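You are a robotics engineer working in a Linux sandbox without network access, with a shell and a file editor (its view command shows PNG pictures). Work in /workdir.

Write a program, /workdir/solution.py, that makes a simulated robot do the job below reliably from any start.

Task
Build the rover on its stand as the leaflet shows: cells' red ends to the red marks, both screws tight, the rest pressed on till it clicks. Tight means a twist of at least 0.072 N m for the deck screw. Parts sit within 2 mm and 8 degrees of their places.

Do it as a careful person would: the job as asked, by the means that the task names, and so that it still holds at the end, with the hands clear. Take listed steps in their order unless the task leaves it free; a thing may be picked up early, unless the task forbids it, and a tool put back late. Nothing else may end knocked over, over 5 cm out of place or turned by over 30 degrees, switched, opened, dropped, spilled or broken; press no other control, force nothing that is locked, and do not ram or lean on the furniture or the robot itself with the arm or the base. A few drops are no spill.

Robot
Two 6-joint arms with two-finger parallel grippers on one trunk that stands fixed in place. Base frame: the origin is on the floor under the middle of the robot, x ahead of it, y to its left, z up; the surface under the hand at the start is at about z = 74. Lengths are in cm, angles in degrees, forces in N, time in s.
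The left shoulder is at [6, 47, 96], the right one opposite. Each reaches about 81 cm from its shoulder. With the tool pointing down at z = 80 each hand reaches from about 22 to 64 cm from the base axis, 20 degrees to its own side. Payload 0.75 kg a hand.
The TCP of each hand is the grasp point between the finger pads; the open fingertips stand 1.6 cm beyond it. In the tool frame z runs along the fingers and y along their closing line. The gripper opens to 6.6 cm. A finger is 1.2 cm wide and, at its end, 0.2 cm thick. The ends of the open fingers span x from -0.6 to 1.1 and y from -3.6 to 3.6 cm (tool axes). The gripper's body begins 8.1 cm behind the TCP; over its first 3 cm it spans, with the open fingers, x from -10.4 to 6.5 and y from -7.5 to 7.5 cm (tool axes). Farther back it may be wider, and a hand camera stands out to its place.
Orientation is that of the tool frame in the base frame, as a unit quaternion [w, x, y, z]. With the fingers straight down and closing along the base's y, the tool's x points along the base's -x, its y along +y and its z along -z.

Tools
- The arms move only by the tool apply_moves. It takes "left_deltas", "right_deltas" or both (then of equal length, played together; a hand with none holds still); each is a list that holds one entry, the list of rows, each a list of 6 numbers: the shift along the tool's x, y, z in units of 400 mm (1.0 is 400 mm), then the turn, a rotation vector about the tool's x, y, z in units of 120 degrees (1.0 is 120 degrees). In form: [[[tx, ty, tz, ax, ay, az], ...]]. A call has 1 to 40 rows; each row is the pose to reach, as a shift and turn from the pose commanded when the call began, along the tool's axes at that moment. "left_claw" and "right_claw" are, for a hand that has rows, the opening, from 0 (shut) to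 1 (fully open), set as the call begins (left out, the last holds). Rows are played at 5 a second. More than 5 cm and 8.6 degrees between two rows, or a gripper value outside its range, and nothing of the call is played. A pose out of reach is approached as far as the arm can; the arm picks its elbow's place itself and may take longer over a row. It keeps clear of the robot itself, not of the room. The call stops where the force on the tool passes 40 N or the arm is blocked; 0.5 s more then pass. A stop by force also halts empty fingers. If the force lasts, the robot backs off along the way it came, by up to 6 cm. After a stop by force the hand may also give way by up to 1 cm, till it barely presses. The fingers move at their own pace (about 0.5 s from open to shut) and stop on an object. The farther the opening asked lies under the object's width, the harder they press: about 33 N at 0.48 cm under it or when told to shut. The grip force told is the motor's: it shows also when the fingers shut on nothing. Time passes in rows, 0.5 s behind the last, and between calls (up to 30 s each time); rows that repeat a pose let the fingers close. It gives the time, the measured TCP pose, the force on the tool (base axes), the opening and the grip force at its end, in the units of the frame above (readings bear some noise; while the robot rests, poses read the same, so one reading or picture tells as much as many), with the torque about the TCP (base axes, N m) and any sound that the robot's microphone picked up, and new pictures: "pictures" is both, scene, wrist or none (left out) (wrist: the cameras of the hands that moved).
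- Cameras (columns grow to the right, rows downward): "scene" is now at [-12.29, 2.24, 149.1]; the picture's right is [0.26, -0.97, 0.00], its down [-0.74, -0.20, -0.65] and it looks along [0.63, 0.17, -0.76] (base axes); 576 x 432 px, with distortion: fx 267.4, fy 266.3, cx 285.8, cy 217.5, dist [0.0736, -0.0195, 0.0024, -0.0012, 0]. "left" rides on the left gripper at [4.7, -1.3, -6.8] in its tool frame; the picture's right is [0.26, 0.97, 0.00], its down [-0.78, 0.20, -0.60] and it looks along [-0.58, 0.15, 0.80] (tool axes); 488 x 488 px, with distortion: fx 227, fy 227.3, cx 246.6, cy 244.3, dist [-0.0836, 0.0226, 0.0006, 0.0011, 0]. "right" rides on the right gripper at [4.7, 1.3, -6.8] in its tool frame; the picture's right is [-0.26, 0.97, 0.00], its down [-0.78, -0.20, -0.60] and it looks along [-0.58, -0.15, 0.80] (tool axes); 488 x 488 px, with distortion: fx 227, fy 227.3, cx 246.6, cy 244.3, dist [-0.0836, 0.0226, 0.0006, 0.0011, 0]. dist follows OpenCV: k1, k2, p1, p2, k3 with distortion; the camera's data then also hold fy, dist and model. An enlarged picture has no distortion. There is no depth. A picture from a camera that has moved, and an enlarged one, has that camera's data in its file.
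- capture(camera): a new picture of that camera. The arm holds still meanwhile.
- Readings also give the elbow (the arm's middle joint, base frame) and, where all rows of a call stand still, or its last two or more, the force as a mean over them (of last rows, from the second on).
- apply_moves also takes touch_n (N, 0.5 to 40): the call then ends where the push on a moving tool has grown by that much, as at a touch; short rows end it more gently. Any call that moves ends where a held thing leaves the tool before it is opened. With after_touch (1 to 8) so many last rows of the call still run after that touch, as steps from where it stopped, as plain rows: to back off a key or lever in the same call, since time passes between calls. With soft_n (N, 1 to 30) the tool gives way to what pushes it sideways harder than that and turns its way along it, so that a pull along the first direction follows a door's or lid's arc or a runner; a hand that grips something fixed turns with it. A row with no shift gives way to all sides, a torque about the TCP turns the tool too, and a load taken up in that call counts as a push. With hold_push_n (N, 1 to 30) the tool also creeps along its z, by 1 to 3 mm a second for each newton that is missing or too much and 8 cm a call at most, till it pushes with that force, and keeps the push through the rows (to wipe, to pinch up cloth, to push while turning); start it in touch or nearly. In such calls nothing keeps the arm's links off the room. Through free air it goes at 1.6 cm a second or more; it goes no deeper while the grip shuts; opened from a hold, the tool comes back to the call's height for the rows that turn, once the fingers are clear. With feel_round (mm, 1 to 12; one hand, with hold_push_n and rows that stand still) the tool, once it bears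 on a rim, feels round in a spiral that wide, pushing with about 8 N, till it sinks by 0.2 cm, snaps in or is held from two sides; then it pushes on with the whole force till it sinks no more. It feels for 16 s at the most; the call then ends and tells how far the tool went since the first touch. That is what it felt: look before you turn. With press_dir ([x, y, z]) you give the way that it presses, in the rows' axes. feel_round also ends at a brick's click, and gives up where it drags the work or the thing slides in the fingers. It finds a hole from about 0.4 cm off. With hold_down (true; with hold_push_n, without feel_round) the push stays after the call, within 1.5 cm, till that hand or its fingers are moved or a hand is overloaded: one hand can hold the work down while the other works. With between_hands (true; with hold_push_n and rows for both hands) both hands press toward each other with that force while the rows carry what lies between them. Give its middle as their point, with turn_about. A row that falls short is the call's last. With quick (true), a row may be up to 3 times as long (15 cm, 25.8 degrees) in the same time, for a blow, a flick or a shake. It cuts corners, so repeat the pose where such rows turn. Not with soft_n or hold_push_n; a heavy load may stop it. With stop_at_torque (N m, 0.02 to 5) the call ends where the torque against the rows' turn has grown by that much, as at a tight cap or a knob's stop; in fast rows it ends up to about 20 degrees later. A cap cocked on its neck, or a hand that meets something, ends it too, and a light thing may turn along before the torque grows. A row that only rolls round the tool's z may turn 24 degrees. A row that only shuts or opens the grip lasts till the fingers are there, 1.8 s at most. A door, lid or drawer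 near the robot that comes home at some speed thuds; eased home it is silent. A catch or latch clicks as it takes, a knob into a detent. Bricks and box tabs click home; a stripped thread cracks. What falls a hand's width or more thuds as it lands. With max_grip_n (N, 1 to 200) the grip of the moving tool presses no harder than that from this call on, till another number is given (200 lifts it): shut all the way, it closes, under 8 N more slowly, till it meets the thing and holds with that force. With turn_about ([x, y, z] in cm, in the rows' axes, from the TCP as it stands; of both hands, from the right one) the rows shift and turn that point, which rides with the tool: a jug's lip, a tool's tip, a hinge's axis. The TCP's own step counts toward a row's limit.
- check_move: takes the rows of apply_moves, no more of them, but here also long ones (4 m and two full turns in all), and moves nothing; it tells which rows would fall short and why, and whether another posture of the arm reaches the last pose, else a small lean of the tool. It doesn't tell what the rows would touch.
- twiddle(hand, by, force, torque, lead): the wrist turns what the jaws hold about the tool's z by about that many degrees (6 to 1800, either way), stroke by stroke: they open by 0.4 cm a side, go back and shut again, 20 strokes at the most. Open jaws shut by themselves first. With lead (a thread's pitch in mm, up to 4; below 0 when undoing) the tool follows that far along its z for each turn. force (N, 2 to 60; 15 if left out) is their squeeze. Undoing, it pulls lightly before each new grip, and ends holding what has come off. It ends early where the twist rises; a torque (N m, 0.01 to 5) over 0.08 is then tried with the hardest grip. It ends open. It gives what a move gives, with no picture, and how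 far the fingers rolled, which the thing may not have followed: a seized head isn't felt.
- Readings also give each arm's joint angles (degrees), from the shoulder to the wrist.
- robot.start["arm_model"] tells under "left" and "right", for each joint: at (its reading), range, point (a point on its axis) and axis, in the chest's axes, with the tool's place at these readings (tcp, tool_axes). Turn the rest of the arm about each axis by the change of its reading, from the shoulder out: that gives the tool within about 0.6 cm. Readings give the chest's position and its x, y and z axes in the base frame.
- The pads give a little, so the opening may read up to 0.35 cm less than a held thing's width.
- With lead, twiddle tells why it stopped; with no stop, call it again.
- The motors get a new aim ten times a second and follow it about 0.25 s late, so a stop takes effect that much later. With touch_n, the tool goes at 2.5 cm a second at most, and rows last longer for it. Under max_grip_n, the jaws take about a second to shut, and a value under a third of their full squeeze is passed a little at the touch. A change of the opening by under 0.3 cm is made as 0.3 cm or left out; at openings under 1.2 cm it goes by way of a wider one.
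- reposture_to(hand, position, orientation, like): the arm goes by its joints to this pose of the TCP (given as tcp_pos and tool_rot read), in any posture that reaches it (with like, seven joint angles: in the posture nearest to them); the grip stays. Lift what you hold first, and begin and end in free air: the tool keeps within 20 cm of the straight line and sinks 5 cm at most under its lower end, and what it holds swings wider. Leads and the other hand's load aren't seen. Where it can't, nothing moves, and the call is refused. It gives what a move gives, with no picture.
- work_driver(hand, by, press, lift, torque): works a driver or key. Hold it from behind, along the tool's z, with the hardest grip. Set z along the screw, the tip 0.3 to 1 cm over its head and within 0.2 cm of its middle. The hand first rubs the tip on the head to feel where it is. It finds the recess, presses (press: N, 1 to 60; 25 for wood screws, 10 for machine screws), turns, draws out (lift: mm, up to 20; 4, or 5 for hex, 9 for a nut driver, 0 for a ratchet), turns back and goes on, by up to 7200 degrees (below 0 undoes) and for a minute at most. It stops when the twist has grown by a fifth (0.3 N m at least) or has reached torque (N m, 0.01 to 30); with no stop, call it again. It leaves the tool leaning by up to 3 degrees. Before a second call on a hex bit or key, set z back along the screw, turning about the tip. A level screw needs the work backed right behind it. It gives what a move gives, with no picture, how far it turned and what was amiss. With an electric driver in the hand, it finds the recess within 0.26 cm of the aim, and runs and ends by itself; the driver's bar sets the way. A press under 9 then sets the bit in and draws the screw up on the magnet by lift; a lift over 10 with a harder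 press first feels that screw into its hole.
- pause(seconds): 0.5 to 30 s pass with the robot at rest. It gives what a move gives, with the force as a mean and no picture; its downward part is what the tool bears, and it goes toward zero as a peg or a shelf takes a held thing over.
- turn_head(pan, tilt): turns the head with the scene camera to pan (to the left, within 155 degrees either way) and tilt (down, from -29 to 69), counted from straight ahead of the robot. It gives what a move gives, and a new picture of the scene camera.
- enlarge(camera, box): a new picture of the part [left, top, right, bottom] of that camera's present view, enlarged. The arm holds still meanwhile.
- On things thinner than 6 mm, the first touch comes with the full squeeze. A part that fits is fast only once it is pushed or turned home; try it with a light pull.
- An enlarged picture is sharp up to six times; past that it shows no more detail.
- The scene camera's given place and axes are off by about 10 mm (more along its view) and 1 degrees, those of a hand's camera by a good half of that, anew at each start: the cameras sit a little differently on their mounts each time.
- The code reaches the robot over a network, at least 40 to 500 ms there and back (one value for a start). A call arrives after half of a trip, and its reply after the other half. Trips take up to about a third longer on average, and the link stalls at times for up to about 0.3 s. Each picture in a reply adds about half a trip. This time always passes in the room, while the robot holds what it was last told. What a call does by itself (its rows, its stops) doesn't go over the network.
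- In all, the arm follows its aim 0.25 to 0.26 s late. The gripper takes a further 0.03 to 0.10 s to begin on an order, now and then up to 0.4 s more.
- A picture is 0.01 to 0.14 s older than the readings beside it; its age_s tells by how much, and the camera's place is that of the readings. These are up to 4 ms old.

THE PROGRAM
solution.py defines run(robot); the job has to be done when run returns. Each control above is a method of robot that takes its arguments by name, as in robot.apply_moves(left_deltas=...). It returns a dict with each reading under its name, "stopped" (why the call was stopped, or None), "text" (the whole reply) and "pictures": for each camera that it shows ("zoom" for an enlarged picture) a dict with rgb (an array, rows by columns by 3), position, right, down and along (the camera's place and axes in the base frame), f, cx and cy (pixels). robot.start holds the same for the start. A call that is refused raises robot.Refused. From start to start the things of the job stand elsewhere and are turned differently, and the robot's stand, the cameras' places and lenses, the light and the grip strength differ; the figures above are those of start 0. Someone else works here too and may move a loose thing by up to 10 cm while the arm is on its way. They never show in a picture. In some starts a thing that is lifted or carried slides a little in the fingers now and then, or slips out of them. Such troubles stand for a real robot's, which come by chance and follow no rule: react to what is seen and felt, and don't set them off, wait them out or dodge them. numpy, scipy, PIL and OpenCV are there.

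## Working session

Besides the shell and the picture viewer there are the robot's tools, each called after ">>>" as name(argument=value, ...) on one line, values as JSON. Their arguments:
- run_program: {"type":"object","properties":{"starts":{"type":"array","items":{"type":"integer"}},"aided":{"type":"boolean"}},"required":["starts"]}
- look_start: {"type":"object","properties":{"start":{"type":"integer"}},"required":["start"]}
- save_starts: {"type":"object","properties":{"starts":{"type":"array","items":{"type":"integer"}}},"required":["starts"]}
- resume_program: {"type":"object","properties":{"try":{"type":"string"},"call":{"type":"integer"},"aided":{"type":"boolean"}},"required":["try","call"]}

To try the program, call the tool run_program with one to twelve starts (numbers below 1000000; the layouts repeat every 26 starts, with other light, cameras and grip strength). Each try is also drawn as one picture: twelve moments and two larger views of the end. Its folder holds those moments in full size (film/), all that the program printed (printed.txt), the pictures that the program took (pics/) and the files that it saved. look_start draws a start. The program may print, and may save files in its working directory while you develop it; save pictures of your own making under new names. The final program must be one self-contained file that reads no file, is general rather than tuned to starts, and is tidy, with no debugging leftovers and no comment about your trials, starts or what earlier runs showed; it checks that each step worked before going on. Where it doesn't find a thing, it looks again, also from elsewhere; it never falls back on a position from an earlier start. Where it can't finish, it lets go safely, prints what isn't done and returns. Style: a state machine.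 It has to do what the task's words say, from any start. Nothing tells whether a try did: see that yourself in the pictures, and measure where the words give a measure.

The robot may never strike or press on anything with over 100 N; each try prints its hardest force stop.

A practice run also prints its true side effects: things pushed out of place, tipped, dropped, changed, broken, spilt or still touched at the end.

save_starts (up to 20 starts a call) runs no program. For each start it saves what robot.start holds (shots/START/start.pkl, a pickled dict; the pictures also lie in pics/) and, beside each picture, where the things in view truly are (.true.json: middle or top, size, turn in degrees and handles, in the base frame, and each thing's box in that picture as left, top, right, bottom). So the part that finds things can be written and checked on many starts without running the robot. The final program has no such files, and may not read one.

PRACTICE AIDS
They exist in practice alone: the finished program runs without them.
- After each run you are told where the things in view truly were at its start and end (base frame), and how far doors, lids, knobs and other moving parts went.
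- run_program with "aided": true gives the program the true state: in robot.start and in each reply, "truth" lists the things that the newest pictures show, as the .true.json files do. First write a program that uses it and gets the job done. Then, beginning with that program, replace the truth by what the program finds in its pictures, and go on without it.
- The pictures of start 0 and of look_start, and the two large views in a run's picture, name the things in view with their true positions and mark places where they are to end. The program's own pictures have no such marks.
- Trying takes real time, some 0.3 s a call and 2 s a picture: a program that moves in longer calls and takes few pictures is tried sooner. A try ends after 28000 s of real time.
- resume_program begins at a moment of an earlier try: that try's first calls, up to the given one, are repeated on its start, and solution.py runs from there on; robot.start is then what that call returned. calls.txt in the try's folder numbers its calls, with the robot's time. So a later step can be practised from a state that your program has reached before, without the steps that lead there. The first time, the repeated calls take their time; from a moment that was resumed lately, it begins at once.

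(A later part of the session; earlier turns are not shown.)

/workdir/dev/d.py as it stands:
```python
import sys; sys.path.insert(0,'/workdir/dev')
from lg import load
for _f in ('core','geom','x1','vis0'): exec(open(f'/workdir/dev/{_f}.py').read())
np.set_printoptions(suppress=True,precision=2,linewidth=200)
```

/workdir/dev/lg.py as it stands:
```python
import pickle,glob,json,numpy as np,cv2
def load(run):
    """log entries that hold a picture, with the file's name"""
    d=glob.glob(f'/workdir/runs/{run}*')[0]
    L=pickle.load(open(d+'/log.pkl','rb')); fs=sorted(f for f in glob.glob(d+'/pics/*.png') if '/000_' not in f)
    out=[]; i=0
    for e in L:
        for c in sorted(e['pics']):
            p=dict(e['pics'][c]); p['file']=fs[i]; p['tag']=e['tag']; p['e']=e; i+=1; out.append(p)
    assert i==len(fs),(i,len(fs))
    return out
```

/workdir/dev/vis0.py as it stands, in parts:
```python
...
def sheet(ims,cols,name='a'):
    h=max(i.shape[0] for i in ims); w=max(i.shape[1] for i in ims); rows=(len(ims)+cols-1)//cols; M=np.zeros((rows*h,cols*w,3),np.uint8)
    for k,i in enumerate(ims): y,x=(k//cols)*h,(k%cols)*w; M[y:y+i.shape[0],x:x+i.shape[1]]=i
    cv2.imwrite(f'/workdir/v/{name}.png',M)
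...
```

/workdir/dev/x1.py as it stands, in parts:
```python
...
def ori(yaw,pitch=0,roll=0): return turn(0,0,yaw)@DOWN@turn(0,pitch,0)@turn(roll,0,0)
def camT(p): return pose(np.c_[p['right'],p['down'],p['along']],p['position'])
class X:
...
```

>>> run_program(starts=[1,2,3,4,5,6,7,8,9,10,11,12])

```text
start 1: the program ran to its end; ended at 13 s after 24 calls; force stops 0; side effects: none; picture: runs/008_start1/film.png
truly, at the start (base frame, cm): gear motor middle [42.9, 7.2, 75.1], turned 180.0 degrees; gear motor middle [42.9, -19.2, 75.1], turned 180.0 degrees; battery cell middle [49.7, 15.2, 74.9], turned 76.0 degrees; battery cell middle [38.5, 2.5, 74.9], turned -10.0 degrees; rover deck middle [40.0, -30.5, 75.7], turned -86.0 degrees; motor clip middle [39.2, 24.5, 74.6], turned 27.0 degrees; motor clip middle [65.1, -34.2, 74.6], turned -132.0 degrees; front bumper middle [59.1, 13.8, 74.8], turned -174.0 degrees; deck screw middle [38.0, -17.8, 74.3], turned -51.0 degrees; deck screw middle [58.1, -10.5, 74.3], turned 23.0 degrees; rover controller middle [43.4, 32.3, 74.8], turned -165.0 degrees; motor shield middle [62.4, 21.8, 74.9], turned -99.0 degrees; sonar sensor middle [60.2, 30.2, 74.7], turned 34.0 degrees; lamp dome middle [49.6, -22.3, 74.6], turned 150.0 degrees; lamp dome middle [60.9, -4.4, 74.6], turned 162.0 degrees; rover antenna middle [45.3, 2.5, 74.6], turned 33.0 degrees
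truly, at the end (base frame, cm): gear motor middle [42.9, 7.2, 75.1], turned 180.0 degrees; gear motor middle [42.9, -19.2, 75.1], turned 180.0 degrees; battery cell middle [49.7, 15.2, 74.9], turned 76.0 degrees; battery cell middle [38.5, 2.5, 74.9], turned -10.0 degrees; rover deck middle [40.0, -30.5, 75.7], turned -86.0 degrees; motor clip middle [39.2, 24.5, 74.6], turned 27.0 degrees; motor clip middle [65.1, -34.2, 74.6], turned -132.0 degrees; front bumper middle [59.1, 13.8, 74.8], turned -174.0 degrees; deck screw middle [38.0, -17.8, 74.3], turned -51.0 degrees; deck screw middle [58.1, -10.5, 74.3], turned 23.0 degrees; rover controller middle [43.4, 32.3, 74.8], turned -165.0 degrees; motor shield middle [62.4, 21.8, 74.9], turned -99.0 degrees; sonar sensor middle [60.2, 30.2, 74.7], turned 34.0 degrees; lamp dome middle [49.6, -22.3, 74.6], turned 150.0 degrees; lamp dome middle [60.9, -4.4, 74.6], turned 162.0 degrees; rover antenna middle [45.3, 2.5, 74.6], turned 33.0 degrees
wall 9064.1 22.8

start 2: the program ran to its end; ended at 13 s after 24 calls; force stops 0; side effects: none; picture: runs/008_start2/film.png
truly, at the start (base frame, cm): gear motor middle [49.7, 15.5, 75.1], turned -153.0 degrees; gear motor middle [43.5, -8.4, 75.1], turned -170.0 degrees; battery cell middle [41.6, 21.2, 74.9], turned 0.0 degrees; battery cell middle [51.6, 34.2, 74.9], turned -129.0 degrees; rover deck middle [42.0, -16.9, 76.0], turned -94.0 degrees; motor clip middle [34.1, 2.1, 74.6], turned -39.0 degrees; motor clip middle [60.3, 0.5, 74.6], turned 22.0 degrees; front bumper middle [51.6, 41.2, 74.8], turned 173.0 degrees; deck screw middle [34.3, -34.0, 74.3], turned -167.0 degrees; rover controller middle [60.6, 27.1, 74.8], turned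 -88.0 degrees; motor shield middle [35.6, 32.7, 74.9], turned 78.0 degrees; sonar sensor middle [59.9, 10.8, 74.7], turned 52.0 degrees; lamp dome middle [72.4, -28.6, 74.6], turned 104.0 degrees; lamp dome middle [36.1, 7.2, 74.6], turned 12.0 degrees; rover antenna middle [35.4, 41.5, 74.8], turned -34.0 degrees; rover wheel middle [58.7, 19.1, 77.0], turned -178.0 degrees
truly, at the end (base frame, cm): gear motor middle [49.7, 15.5, 75.1], turned -153.0 degrees; gear motor middle [43.5, -8.4, 75.1], turned -170.0 degrees; battery cell middle [41.6, 21.2, 74.9], turned 0.0 degrees; battery cell middle [51.6, 34.2, 74.9], turned -129.0 degrees; rover deck middle [42.0, -16.9, 76.0], turned -94.0 degrees; motor clip middle [34.1, 2.1, 74.6], turned -39.0 degrees; motor clip middle [60.3, 0.5, 74.6], turned 22.0 degrees; front bumper middle [51.6, 41.2, 74.8], turned 173.0 degrees; deck screw middle [34.3, -34.0, 74.3], turned -167.0 degrees; rover controller middle [60.6, 27.1, 74.8], turned -88.0 degrees; motor shield middle [35.6, 32.7, 74.9], turned 78.0 degrees; sonar sensor middle [59.9, 10.8, 74.7], turned 52.0 degrees; lamp dome middle [72.4, -28.6, 74.6], turned 104.0 degrees; lamp dome middle [36.1, 7.2, 74.6], turned 12.0 degrees; rover antenna middle [35.4, 41.5, 74.8], turned -34.0 degrees; rover wheel middle [58.7, 19.1, 77.0], turned -178.0 degrees
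wall 9007.0 34.6

start 3: the program ran to its end; ended at 26 s after 24 calls; force stops 0; side effects: none; picture: runs/008_start3/film.png
truly, at the start (base frame, cm): gear motor middle [35.0, -3.4, 75.1], turned 161.0 degrees; gear motor middle [35.8, -15.5, 75.1], turned -177.0 degrees; battery cell middle [35.3, 15.3, 74.9], turned -166.0 degrees; battery cell middle [63.8, 29.5, 74.9], turned 37.0 degrees; rover deck middle [48.9, -27.1, 75.7], turned -90.0 degrees; motor clip middle [54.9, 25.3, 74.6], turned -140.0 degrees; motor clip middle [44.9, -18.6, 74.6], turned 54.0 degrees; front bumper middle [54.4, 16.6, 74.8], turned 31.0 degrees; deck screw middle [35.3, -32.8, 74.4], turned -46.0 degrees; deck screw middle [31.1, -21.3, 74.3], turned -120.0 degrees; rover controller middle [36.6, 28.5, 74.8], turned 150.0 degrees; motor shield middle [48.0, 31.0, 74.9], turned -137.0 degrees; sonar sensor middle [64.9, 16.5, 74.7], turned 67.0 degrees; lamp dome middle [51.6, -14.9, 74.6], turned -34.0 degrees; lamp dome middle [47.8, -37.7, 74.6], turned 23.0 degrees; rover antenna middle [61.5, 1.4, 74.8], turned -41.0 degrees
truly, at the end (base frame, cm): gear motor middle [35.0, -3.4, 75.1], turned 161.0 degrees; gear motor middle [35.8, -15.5, 75.1], turned -177.0 degrees; battery cell middle [35.3, 15.3, 74.9], turned -166.0 degrees; battery cell middle [63.8, 29.5, 74.9], turned 37.0 degrees; rover deck middle [48.9, -27.1, 75.7], turned -90.0 degrees; motor clip middle [54.9, 25.3, 74.6], turned -140.0 degrees; motor clip middle [44.9, -18.6, 74.6], turned 54.0 degrees; front bumper middle [54.4, 16.6, 74.8], turned 31.0 degrees; deck screw middle [35.3, -32.8, 74.4], turned -46.0 degrees; deck screw middle [31.1, -21.3, 74.3], turned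 -120.0 degrees; rover controller middle [36.6, 28.5, 74.8], turned 150.0 degrees; motor shield middle [48.0, 31.0, 74.9], turned -137.0 degrees; sonar sensor middle [64.9, 16.5, 74.7], turned 67.0 degrees; lamp dome middle [51.6, -14.9, 74.6], turned -34.0 degrees; lamp dome middle [47.8, -37.7, 74.6], turned 23.0 degrees; rover antenna middle [61.5, 1.4, 74.8], turned -41.0 degrees
wall 8936.4 48.0

start 4: the program ran to its end; ended at 20 s after 24 calls; force stops 0; side effects: none; picture: runs/008_start4/film.png
truly, at the start (base frame, cm): gear motor middle [40.6, 26.4, 75.1], turned -176.0 degrees; gear motor middle [47.2, 1.3, 75.1], turned -165.0 degrees; battery cell middle [33.9, 38.2, 74.9], turned -11.0 degrees; battery cell middle [33.1, 30.6, 74.9], turned -103.0 degrees; rover deck middle [45.8, -7.6, 76.0], turned -82.0 degrees; motor clip middle [53.8, 25.3, 74.6], turned 168.0 degrees; motor clip middle [35.5, 12.5, 74.6], turned -74.0 degrees; front bumper middle [59.8, 49.2, 74.8], turned 137.0 degrees; deck screw middle [35.2, -21.3, 74.4], turned 2.0 degrees; deck screw middle [59.3, -9.2, 74.3], turned -61.0 degrees; rover controller middle [33.5, 46.2, 74.8], turned 1.0 degrees; motor shield middle [64.9, 32.6, 74.9], turned 72.0 degrees; sonar sensor middle [61.7, 24.9, 74.7], turned 97.0 degrees; lamp dome middle [61.9, -2.1, 74.6], turned 1.0 degrees; rover antenna middle [34.9, 21.1, 74.8], turned -156.0 degrees; rover wheel middle [53.3, 31.9, 77.0], turned 171.0 degrees
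truly, at the end (base frame, cm): gear motor middle [40.6, 26.4, 75.1], turned -176.0 degrees; gear motor middle [47.2, 1.3, 75.1], turned -165.0 degrees; battery cell middle [33.9, 38.2, 74.9], turned -11.0 degrees; battery cell middle [33.1, 30.6, 74.9], turned -103.0 degrees; rover deck middle [45.8, -7.6, 76.0], turned -82.0 degrees; motor clip middle [53.8, 25.3, 74.6], turned 168.0 degrees; motor clip middle [35.5, 12.5, 74.6], turned -74.0 degrees; front bumper middle [59.8, 49.2, 74.8], turned 137.0 degrees; deck screw middle [35.2, -21.3, 74.4], turned 2.0 degrees; rover controller middle [33.5, 46.2, 74.8], turned 1.0 degrees; motor shield middle [64.9, 32.6, 74.9], turned 72.0 degrees; sonar sensor middle [61.7, 24.9, 74.7], turned 97.0 degrees; rover antenna middle [34.9, 21.1, 74.8], turned -156.0 degrees; rover wheel middle [53.3, 31.9, 77.0], turned 171.0 degrees; rover wheel middle [65.0, 5.0, 77.0], turned -179.0 degrees; cell holder middle [43.3, 37.0, 74.4], turned -90.0 degrees
wall 9002.3 38.3

start 5: the program crashed; ended at 1 s after 1 calls; force stops 0; side effects: none; picture: runs/008_start5/film.png
truly, at the start (base frame, cm): gear motor middle [40.5, -7.5, 75.1], turned -156.0 degrees; gear motor middle [39.3, -30.3, 75.1], turned -179.0 degrees; battery cell middle [51.2, 5.4, 74.9], turned 109.0 degrees; battery cell middle [52.3, 15.6, 74.9], turned 75.0 degrees; rover deck middle [32.3, -42.5, 75.8], turned 96.0 degrees; motor clip middle [50.5, -11.7, 74.6], turned 166.0 degrees; motor clip middle [31.4, -60.2, 74.6], turned 118.0 degrees; front bumper middle [56.5, 0.8, 74.8], turned -96.0 degrees; deck screw middle [44.7, -34.6, 74.4], turned 15.0 degrees; deck screw middle [28.9, -50.8, 74.4], turned -179.0 degrees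; rover controller middle [32.2, 13.0, 74.8], turned 136.0 degrees; motor shield middle [64.0, 4.5, 74.9], turned 112.0 degrees; sonar sensor middle [40.2, 12.8, 74.7], turned 137.0 degrees; lamp dome middle [55.3, -23.4, 74.6], turned 0.0 degrees; lamp dome middle [54.0, -20.0, 74.6], turned -104.0 degrees; rover antenna middle [64.2, 11.9, 74.8], turned -23.0 degrees
truly, at the end (base frame, cm): gear motor middle [40.5, -7.5, 75.1], turned -156.0 degrees; gear motor middle [39.3, -30.3, 75.1], turned -179.0 degrees; battery cell middle [51.2, 5.4, 74.9], turned 109.0 degrees; battery cell middle [52.3, 15.6, 74.9], turned 75.0 degrees; rover deck middle [32.3, -42.5, 75.8], turned 96.0 degrees; motor clip middle [50.5, -11.7, 74.6], turned 166.0 degrees; motor clip middle [31.4, -60.2, 74.6], turned 118.0 degrees; front bumper middle [56.5, 0.8, 74.8], turned -96.0 degrees; deck screw middle [44.7, -34.6, 74.4], turned 15.0 degrees; deck screw middle [28.9, -50.8, 74.4], turned -179.0 degrees; rover controller middle [32.2, 13.0, 74.8], turned 136.0 degrees; motor shield middle [64.0, 4.5, 74.9], turned 112.0 degrees; sonar sensor middle [40.2, 12.8, 74.7], turned 137.0 degrees; lamp dome middle [55.3, -23.4, 74.6], turned 0.0 degrees; lamp dome middle [54.0, -20.0, 74.6], turned -104.0 degrees; rover antenna middle [64.2, 11.9, 74.8], turned -23.0 degrees
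  r = _umath_linalg.det(a, signature=signature)
wall 9007.1 0.8
Traceback (most recent call last):
  File "solution.py", line 186, in run
    x.jgo(h,pose(ori(0,0),(32,s*50,112)),hold=1)
    ~~~~~^^^^^^^^^^^^^^^^^^^^^^^^^^^^^^^^^^^^^^^
  File "solution.py", line 167, in jgo
    d=log6(inv(last)@t)
  File "solution.py", line 63, in log6
    return np.r_[t[:3, 3], rotvec(t)]
                           ~~~~~~^^^
  File "solution.py", line 29, in rotvec
    return Rotation.from_matrix(rot[:3, :3]).as_rotvec(degrees=True)
           ~~~~~~~~~~~~~~~~~~~~^^^^^^^^^^^^^
  File "scipy/spatial/transform/_rotation.pyx", line 1159, in scipy.spatial.transform._rotation.Rotation.from_matrix
numpy.linalg.LinAlgError: SVD did not converge

start 6: the program ran to its end; ended at 24 s after 24 calls; force stops 0; side effects: none; picture: runs/008_start6/film.png
truly, at the start (base frame, cm): gear motor middle [30.5, 19.1, 75.1], turned -160.0 degrees; gear motor middle [37.9, -4.2, 75.1], turned 180.0 degrees; battery cell middle [45.4, 21.2, 74.9], turned 99.0 degrees; battery cell middle [28.4, 34.9, 74.9], turned 53.0 degrees; rover deck middle [61.1, -22.7, 74.8], turned -144.0 degrees; motor clip middle [44.9, 0.0, 74.6], turned 144.0 degrees; motor clip middle [44.6, -8.4, 74.6], turned 50.0 degrees; front bumper middle [47.5, 45.7, 74.8], turned -29.0 degrees; deck screw middle [30.9, -25.0, 74.4], turned 77.0 degrees; deck screw middle [28.9, 1.0, 74.3], turned 76.0 degrees; rover controller middle [47.5, 31.7, 74.8], turned -165.0 degrees; motor shield middle [56.6, 36.4, 74.9], turned 12.0 degrees; sonar sensor middle [57.2, 28.7, 74.7], turned 3.0 degrees; lamp dome middle [61.8, -11.0, 74.6], turned 41.0 degrees; lamp dome middle [28.3, 5.5, 74.6], turned -159.0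 degrees; rover antenna middle [53.6, 10.7, 74.8], turned 123.0 degrees
truly, at the end (base frame, cm): gear motor middle [30.5, 19.1, 75.1], turned -160.0 degrees; gear motor middle [37.9, -4.2, 75.1], turned 180.0 degrees; battery cell middle [45.4, 21.2, 74.9], turned 99.0 degrees; battery cell middle [28.4, 34.9, 74.9], turned 53.0 degrees; rover deck middle [61.1, -22.7, 74.8], turned -144.0 degrees; motor clip middle [44.9, 0.0, 74.6], turned 144.0 degrees; motor clip middle [44.6, -8.4, 74.6], turned 50.0 degrees; front bumper middle [47.5, 45.7, 74.8], turned -29.0 degrees; deck screw middle [30.9, -25.0, 74.4], turned 77.0 degrees; rover controller middle [47.5, 31.7, 74.8], turned -165.0 degrees; motor shield middle [56.6, 36.4, 74.9], turned 12.0 degrees; sonar sensor middle [57.2, 28.7, 74.7], turned 3.0 degrees; lamp dome middle [28.3, 5.5, 74.6], turned -159.0 degrees; rover antenna middle [53.6, 10.7, 74.8], turned 123.0 degrees; rover wheel middle [54.2, 22.1, 77.0], turned 173.0 degrees; rover wheel middle [53.8, -4.1, 77.0], turned -147.0 degrees
wall 9007.1 43.0

start 7: the program ran to its end; ended at 20 s after 24 calls; force stops 0; side effects: none; picture: runs/008_start7/film.png
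truly, at the start (base frame, cm): gear motor middle [43.7, 22.7, 75.1], turned -176.0 degrees; gear motor middle [30.1, 2.9, 75.1], turned 154.0 degrees; battery cell middle [34.0, 26.3, 74.9], turned 178.0 degrees; battery cell middle [29.2, 43.6, 74.9], turned 89.0 degrees; rover deck middle [39.6, -11.0, 75.8], turned -88.0 degrees; motor clip middle [30.9, 20.3, 74.6], turned -63.0 degrees; motor clip middle [27.9, -23.3, 74.6], turned 33.0 degrees; front bumper middle [63.3, 38.1, 74.8], turned 87.0 degrees; deck screw middle [50.3, -13.1, 74.3], turned -96.0 degrees; deck screw middle [59.7, -13.0, 74.4], turned -119.0 degrees; rover controller middle [49.2, 44.2, 74.8], turned 159.0 degrees; motor shield middle [64.1, 48.4, 74.9], turned -115.0 degrees; sonar sensor middle [29.3, 13.0, 74.7], turned 50.0 degrees; lamp dome middle [34.4, -29.5, 74.6], turned -116.0 degrees; rover antenna middle [51.5, 34.5, 74.8], turned -138.0 degrees; rover wheel middle [54.0, 19.2, 77.0], turned 176.0 degrees
truly, at the end (base frame, cm): gear motor middle [43.7, 22.7, 75.1], turned -176.0 degrees; gear motor middle [30.1, 2.9, 75.1], turned 154.0 degrees; battery cell middle [34.0, 26.3, 74.9], turned 178.0 degrees; battery cell middle [29.2, 43.6, 74.9], turned 89.0 degrees; rover deck middle [39.6, -11.0, 75.8], turned -88.0 degrees; motor clip middle [30.9, 20.3, 74.6], turned -63.0 degrees; motor clip middle [27.9, -23.3, 74.6], turned 33.0 degrees; front bumper middle [63.3, 38.1, 74.8], turned 87.0 degrees; deck screw middle [50.3, -13.1, 74.3], turned -96.0 degrees; rover controller middle [49.2, 44.2, 74.8], turned 159.0 degrees; motor shield middle [64.1, 48.4, 74.9], turned -115.0 degrees; sonar sensor middle [29.3, 13.0, 74.7], turned 50.0 degrees; lamp dome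 middle [54.4, 7.8, 74.6], turned 30.0 degrees; lamp dome middle [34.4, -29.5, 74.6], turned -116.0 degrees; rover antenna middle [51.5, 34.5, 74.8], turned -138.0 degrees; rover wheel middle [54.0, 19.2, 77.0], turned 176.0 degrees
wall 8932.7 40.2

start 8: the program ran to its end; ended at 12 s after 24 calls; force stops 0; side effects: none; picture: runs/008_start8/film.png
truly, at the start (base frame, cm): gear motor middle [43.9, 18.7, 75.1], turned -172.0 degrees; gear motor middle [35.4, -8.6, 75.1], turned -157.0 degrees; battery cell middle [35.2, 8.7, 74.9], turned 64.0 degrees; battery cell middle [65.8, 40.6, 74.9], turned -94.0 degrees; rover deck middle [45.5, -18.7, 76.0], turned -98.0 degrees; motor clip middle [34.9, 20.1, 74.6], turned -33.0 degrees; motor clip middle [46.5, -31.9, 74.6], turned 133.0 degrees; front bumper middle [56.4, 33.1, 74.8], turned -156.0 degrees; deck screw middle [31.8, -32.6, 74.4], turned -156.0 degrees; deck screw middle [51.0, -5.7, 74.4], turned 153.0 degrees; rover controller middle [62.8, 19.5, 74.8], turned -162.0 degrees; motor shield middle [34.2, 42.4, 74.9], turned 39.0 degrees; sonar sensor middle [53.0, 16.5, 74.7], turned 15.0 degrees; lamp dome middle [46.9, 13.0, 74.6], turned 39.0 degrees; lamp dome middle [34.9, -23.5, 74.6], turned -129.0 degrees; rover antenna middle [58.2, 42.2, 74.8], turned -38.0 degrees
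truly, at the end (base frame, cm): gear motor middle [43.9, 18.7, 75.1], turned -172.0 degrees; gear motor middle [35.4, -8.6, 75.1], turned -157.0 degrees; battery cell middle [35.2, 8.7, 74.9], turned 64.0 degrees; battery cell middle [65.8, 40.6, 74.9], turned -94.0 degrees; rover deck middle [45.5, -18.7, 76.0], turned -98.0 degrees; motor clip middle [34.9, 20.1, 74.6], turned -33.0 degrees; motor clip middle [46.5, -31.9, 74.6], turned 133.0 degrees; front bumper middle [56.4, 33.1, 74.8], turned -156.0 degrees; deck screw middle [31.8, -32.6, 74.4], turned -156.0 degrees; deck screw middle [51.0, -5.7, 74.4], turned 153.0 degrees; rover controller middle [62.8, 19.5, 74.8], turned -162.0 degrees; motor shield middle [34.2, 42.4, 74.9], turned 39.0 degrees; sonar sensor middle [53.0, 16.5, 74.7], turned 15.0 degrees; lamp dome middle [46.9, 13.0, 74.6], turned 39.0 degrees; lamp dome middle [34.9, -23.5, 74.6], turned -129.0 degrees; rover antenna middle [58.2, 42.2, 74.8], turned -38.0 degrees
wall 8933.9 35.6

start 9: the program ran to its end; ended at 18 s after 24 calls; force stops 0; side effects: none; picture: runs/008_start9/film.png
truly, at the start (base frame, cm): gear motor middle [43.6, 14.9, 75.1], turned 174.0 degrees; gear motor middle [52.7, -5.0, 75.1], turned -178.0 degrees; battery cell middle [49.9, 19.6, 74.9], turned 93.0 degrees; battery cell middle [56.4, 26.1, 74.9], turned 95.0 degrees; rover deck middle [49.5, -18.5, 76.0], turned -91.0 degrees; motor clip middle [34.6, 2.2, 74.6], turned 89.0 degrees; motor clip middle [36.0, -21.8, 74.6], turned 70.0 degrees; front bumper middle [62.0, 2.0, 74.8], turned -93.0 degrees; deck screw middle [36.2, -30.8, 74.4], turned 4.0 degrees; rover controller middle [70.0, 38.9, 74.8], turned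 96.0 degrees; motor shield middle [40.9, 38.3, 74.9], turned 69.0 degrees; sonar sensor middle [34.3, 13.5, 74.7], turned 76.0 degrees; lamp dome middle [31.8, -26.3, 74.6], turned -175.0 degrees; lamp dome middle [38.0, -10.3, 74.6], turned -79.0 degrees; rover antenna middle [33.8, 22.4, 74.8], turned 111.0 degrees; rover wheel middle [56.3, 15.6, 77.0], turned 172.0 degrees
truly, at the end (base frame, cm): gear motor middle [43.6, 14.9, 75.1], turned 174.0 degrees; gear motor middle [52.7, -5.0, 75.1], turned -178.0 degrees; battery cell middle [49.9, 19.6, 74.9], turned 93.0 degrees; battery cell middle [56.4, 26.1, 74.9], turned 95.0 degrees; rover deck middle [49.5, -18.5, 76.0], turned -91.0 degrees; motor clip middle [34.6, 2.2, 74.6], turned 89.0 degrees; motor clip middle [36.0, -21.8, 74.6], turned 70.0 degrees; front bumper middle [62.0, 2.0, 74.8], turned -93.0 degrees; deck screw middle [36.2, -30.8, 74.4], turned 4.0 degrees; rover controller middle [70.0, 38.9, 74.8], turned 96.0 degrees; motor shield middle [40.9, 38.3, 74.9], turned 69.0 degrees; sonar sensor middle [34.3, 13.5, 74.7], turned 76.0 degrees; lamp dome middle [31.8, -26.3, 74.6], turned -175.0 degrees; lamp dome middle [38.0, -10.3, 74.6], turned -79.0 degrees; rover antenna middle [33.8, 22.4, 74.8], turned 111.0 degrees; rover wheel middle [56.3, 15.6, 77.0], turned 172.0 degrees
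wall 8936.0 42.8

start 10: the program crashed; ended at 5 s after 3 calls; force stops 0; side effects: none; picture: runs/008_start10/film.png
truly, at the start (base frame, cm): gear motor middle [40.3, 22.6, 75.1], turned -177.0 degrees; gear motor middle [38.1, -4.0, 75.1], turned 176.0 degrees; battery cell middle [58.1, 40.2, 74.9], turned -160.0 degrees; battery cell middle [29.1, 18.0, 74.9], turned -53.0 degrees; rover deck middle [37.7, -12.4, 76.0], turned -77.0 degrees; motor clip middle [61.3, 28.1, 74.6], turned -83.0 degrees; motor clip middle [59.3, 2.1, 74.6], turned -131.0 degrees; front bumper middle [47.7, 32.4, 74.8], turned -106.0 degrees; deck screw middle [48.7, -16.6, 74.4], turned 0.0 degrees; rover controller middle [33.9, 44.6, 74.8], turned 7.0 degrees; motor shield middle [54.0, 31.8, 74.9], turned -166.0 degrees; sonar sensor middle [60.2, 17.7, 74.7], turned -93.0 degrees; lamp dome middle [66.6, -14.8, 74.6], turned -151.0 degrees; lamp dome middle [59.2, 10.2, 74.6], turned 156.0 degrees; rover antenna middle [29.3, 30.9, 74.8], turned 15.0 degrees; rover wheel middle [49.7, 21.8, 77.0], turned 170.0 degrees
truly, at the end (base frame, cm): gear motor middle [40.3, 22.6, 75.1], turned -177.0 degrees; gear motor middle [38.1, -4.0, 75.1], turned 176.0 degrees; battery cell middle [58.1, 40.2, 74.9], turned -160.0 degrees; battery cell middle [29.1, 18.0, 74.9], turned -53.0 degrees; rover deck middle [37.7, -12.4, 76.0], turned -77.0 degrees; motor clip middle [61.3, 28.1, 74.6], turned -83.0 degrees; motor clip middle [59.3, 2.1, 74.6], turned -131.0 degrees; front bumper middle [47.7, 32.4, 74.8], turned -106.0 degrees; deck screw middle [48.7, -16.6, 74.4], turned 0.0 degrees; rover controller middle [33.9, 44.6, 74.8], turned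 7.0 degrees; motor shield middle [54.0, 31.8, 74.9], turned -166.0 degrees; sonar sensor middle [60.2, 17.7, 74.7], turned -93.0 degrees; lamp dome middle [66.6, -14.8, 74.6], turned -151.0 degrees; lamp dome middle [59.2, 10.2, 74.6], turned 156.0 degrees; rover antenna middle [29.3, 30.9, 74.8], turned 15.0 degrees; rover wheel middle [49.7, 21.8, 77.0], turned 170.0 degrees
  r = _umath_linalg.det(a, signature=signature)
wall 9068.2 2.2
Traceback (most recent call last):
  File "solution.py", line 186, in run
    x.jgo(h,pose(ori(0,0),(32,s*50,112)),hold=1)
    ~~~~~^^^^^^^^^^^^^^^^^^^^^^^^^^^^^^^^^^^^^^^
  File "solution.py", line 167, in jgo
    d=log6(inv(last)@t)
  File "solution.py", line 63, in log6
    return np.r_[t[:3, 3], rotvec(t)]
                           ~~~~~~^^^
  File "solution.py", line 29, in rotvec
    return Rotation.from_matrix(rot[:3, :3]).as_rotvec(degrees=True)
           ~~~~~~~~~~~~~~~~~~~~^^^^^^^^^^^^^
  File "scipy/spatial/transform/_rotation.pyx", line 1159, in scipy.spatial.transform._rotation.Rotation.from_matrix
numpy.linalg.LinAlgError: SVD did not converge

start 11: the program ran to its end; ended at 15 s after 24 calls; force stops 0; side effects: none; picture: runs/008_start11/film.png
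truly, at the start (base frame, cm): gear motor middle [35.7, 15.3, 75.1], turned -164.0 degrees; gear motor middle [47.5, -6.0, 75.1], turned -170.0 degrees; battery cell middle [33.8, 28.0, 74.9], turned -117.0 degrees; battery cell middle [62.4, 7.4, 74.9], turned -51.0 degrees; rover deck middle [53.7, -17.2, 76.0], turned -85.0 degrees; motor clip middle [63.6, 30.9, 74.6], turned -101.0 degrees; motor clip middle [55.2, -5.3, 74.6], turned -4.0 degrees; front bumper middle [54.3, 26.5, 74.8], turned -122.0 degrees; deck screw middle [37.3, -27.9, 74.3], turned 75.0 degrees; rover controller middle [36.2, 40.6, 74.8], turned -149.0 degrees; motor shield middle [48.0, 42.7, 74.9], turned -129.0 degrees; sonar sensor middle [49.6, 35.9, 74.7], turned 148.0 degrees; lamp dome middle [51.3, 16.0, 74.6], turned -169.0 degrees; lamp dome middle [56.7, -23.0, 74.6], turned 8.0 degrees; rover antenna middle [55.9, 36.6, 74.8], turned -100.0 degrees; rover wheel middle [57.6, 14.7, 77.0], turned 176.0 degrees
truly, at the end (base frame, cm): gear motor middle [35.7, 15.3, 75.1], turned -164.0 degrees; gear motor middle [47.5, -6.0, 75.1], turned -170.0 degrees; battery cell middle [33.8, 28.0, 74.9], turned -117.0 degrees; battery cell middle [62.4, 7.4, 74.9], turned -51.0 degrees; rover deck middle [53.7, -17.2, 76.0], turned -85.0 degrees; motor clip middle [63.6, 30.9, 74.6], turned -101.0 degrees; motor clip middle [55.2, -5.3, 74.6], turned -4.0 degrees; front bumper middle [54.3, 26.5, 74.8], turned -122.0 degrees; deck screw middle [37.3, -27.9, 74.3], turned 75.0 degrees; deck screw middle [64.9, -10.3, 74.4], turned 28.0 degrees; rover controller middle [36.2, 40.6, 74.8], turned -149.0 degrees; motor shield middle [48.0, 42.7, 74.9], turned -129.0 degrees; sonar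 sensor middle [49.6, 35.9, 74.7], turned 148.0 degrees; lamp dome middle [51.3, 16.0, 74.6], turned -169.0 degrees; lamp dome middle [56.7, -23.0, 74.6], turned 8.0 degrees; rover antenna middle [55.9, 36.6, 74.8], turned -100.0 degrees
wall 9068.1 23.6

start 12: the program ran to its end; ended at 16 s after 24 calls; force stops 0; side effects: none; picture: runs/008_start12/film.png
truly, at the start (base frame, cm): gear motor middle [40.7, 17.1, 75.1], turned -148.0 degrees; gear motor middle [35.4, -6.8, 75.1], turned 173.0 degrees; battery cell middle [33.0, 12.5, 74.9], turned 56.0 degrees; battery cell middle [59.9, 25.7, 74.9], turned 29.0 degrees; rover deck middle [45.6, -19.8, 76.0], turned -92.0 degrees; motor clip middle [48.9, 40.1, 74.6], turned -18.0 degrees; motor clip middle [35.0, -30.8, 74.6], turned -69.0 degrees; front bumper middle [62.1, 8.0, 74.8], turned 49.0 degrees; deck screw middle [42.1, -6.5, 74.4], turned -145.0 degrees; deck screw middle [63.7, -9.5, 74.3], turned 148.0 degrees; rover controller middle [41.5, 42.6, 74.8], turned -175.0 degrees; motor shield middle [53.5, 33.2, 74.9], turned -140.0 degrees; sonar sensor middle [34.6, 32.0, 74.7], turned -26.0 degrees; lamp dome middle [43.6, -11.6, 74.6], turned -42.0 degrees; lamp dome middle [67.4, -29.0, 74.6], turned 71.0 degrees; rover antenna middle [61.9, 35.6, 74.8], turned -124.0 degrees
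truly, at the end (base frame, cm): gear motor middle [40.7, 17.1, 75.1], turned -148.0 degrees; gear motor middle [35.4, -6.8, 75.1], turned 173.0 degrees; battery cell middle [33.0, 12.5, 74.9], turned 56.0 degrees; battery cell middle [59.9, 25.7, 74.9], turned 29.0 degrees; rover deck middle [45.6, -19.8, 76.0], turned -92.0 degrees; motor clip middle [48.9, 40.1, 74.6], turned -18.0 degrees; motor clip middle [35.0, -30.8, 74.6], turned -69.0 degrees; front bumper middle [62.1, 8.0, 74.8], turned 49.0 degrees; deck screw middle [42.1, -6.5, 74.4], turned -145.0 degrees; deck screw middle [63.7, -9.5, 74.3], turned 148.0 degrees; rover controller middle [41.5, 42.6, 74.8], turned -175.0 degrees; motor shield middle [53.5, 33.2, 74.9], turned -140.0 degrees; sonar sensor middle [34.6, 32.0, 74.7], turned -26.0 degrees; lamp dome middle [43.6, -11.6, 74.6], turned -42.0 degrees; rover antenna middle [61.9, 35.6, 74.8], turned -124.0 degrees; rover wheel middle [61.3, 17.5, 77.0], turned 173.0 degrees
wall 9063.5 23.0
```

```bash
cd /workdir; cat > dev/t1.py <<'EOF'
exec(open('/workdir/dev/d.py').read())
ims=[]
for s in sys.argv[1:]:
    L=[p for p in load(f'008_start{s}/') if p['tag']=='tile']
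    if s==sys.argv[1]:
        for p in L[:3]: print(p['f'],p['cx'],p['cy'],p['along'],p['position'])
    p=L[0]; k=0.62; f=p['f']*k; W,H=1500,640; out=np.zeros((H,W,3),np.uint8)
    Rv=np.c_[p['right'],p['down'],p['along']]
    u,v=np.meshgrid(np.arange(W)-W/2,np.arange(H)-H/2-90); d=np.dstack([u/f,v/f,np.ones(u.shape)])@Rv.T
    for p in L:
        e=d@np.c_[p['right'],p['down'],p['along']]; m=(e[...,:2]/e[...,2:]*p['f']+[p['cx']-.5,p['cy']-.5]).astype(np.float32)
        im=cv2.imread(p['file']); ok=((m>1)&(m<np.array(im.shape[1::-1])-2)).all(2)
        out[ok]=cv2.remap(im,m[...,0],m[...,1],cv2.INTER_LINEAR)[ok]
    cv2.putText(out,s,(10,30),0,1,(255,0,255),2); ims.append(out)
sheet(ims,1)
EOF
sed -i "s#glob.glob(f'/workdir/runs/{run}\*')\[0\]#glob.glob(f'/workdir/runs/{run}'+('' if run.endswith('/') else '*'))[0]#" dev/lg.py; python3 dev/t1.py 1 2 3
```

```text
1174.5 -496.3 -0.5 [ 0.62  0.   -0.79] [-12.27   0.   148.75]
1165.0 -105.7 -1.7 [ 0.62  0.   -0.79] [-12.27   0.   148.75]
1149.9 289.3 0.6 [ 0.62  0.   -0.79] [-12.27   0.   148.75]
```

View /workdir/v/a.png

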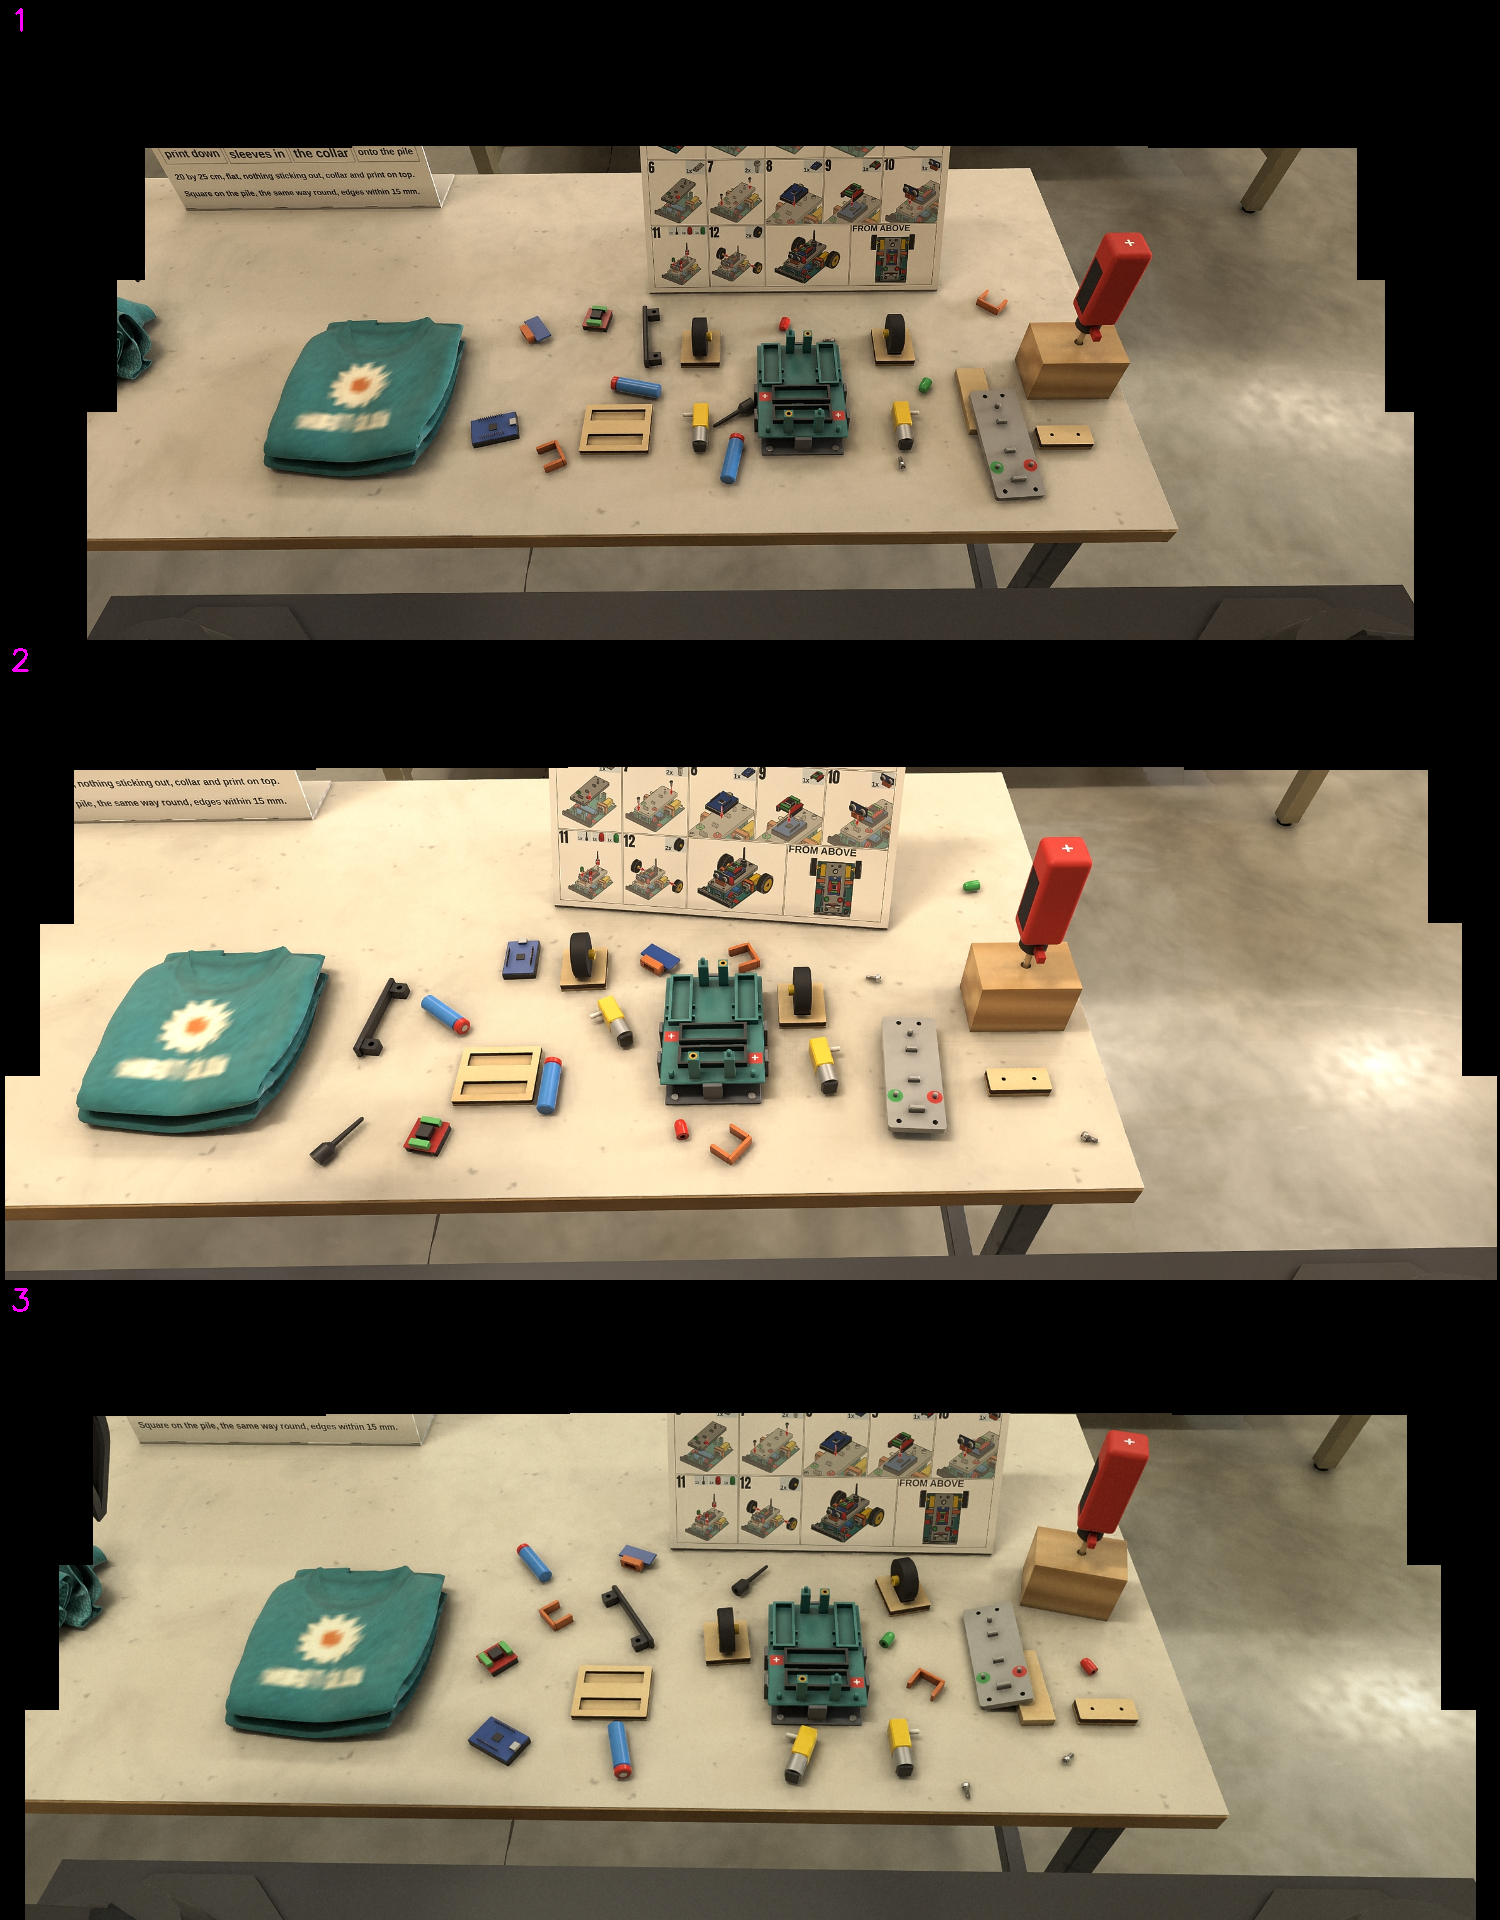

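```bash
cd /workdir; python3 dev/t1.py 4 6 7 8 >/dev/null; python3 -c "
import cv2,numpy as np
a=cv2.imread('v/a.png'); cv2.imwrite('v/b.png',np.vstack([a[i*640+100:i*640+600,200:1400] for i in range(4)]))"; python3 dev/t1.py 9 11 12 >/dev/null; python3 -c "
import cv2,numpy as np
a=cv2.imread('v/a.png'); cv2.imwrite('v/c.png',np.vstack([a[i*640+100:i*640+600,200:1400] for i in range(3)]))"
```

```text
(no output)
```

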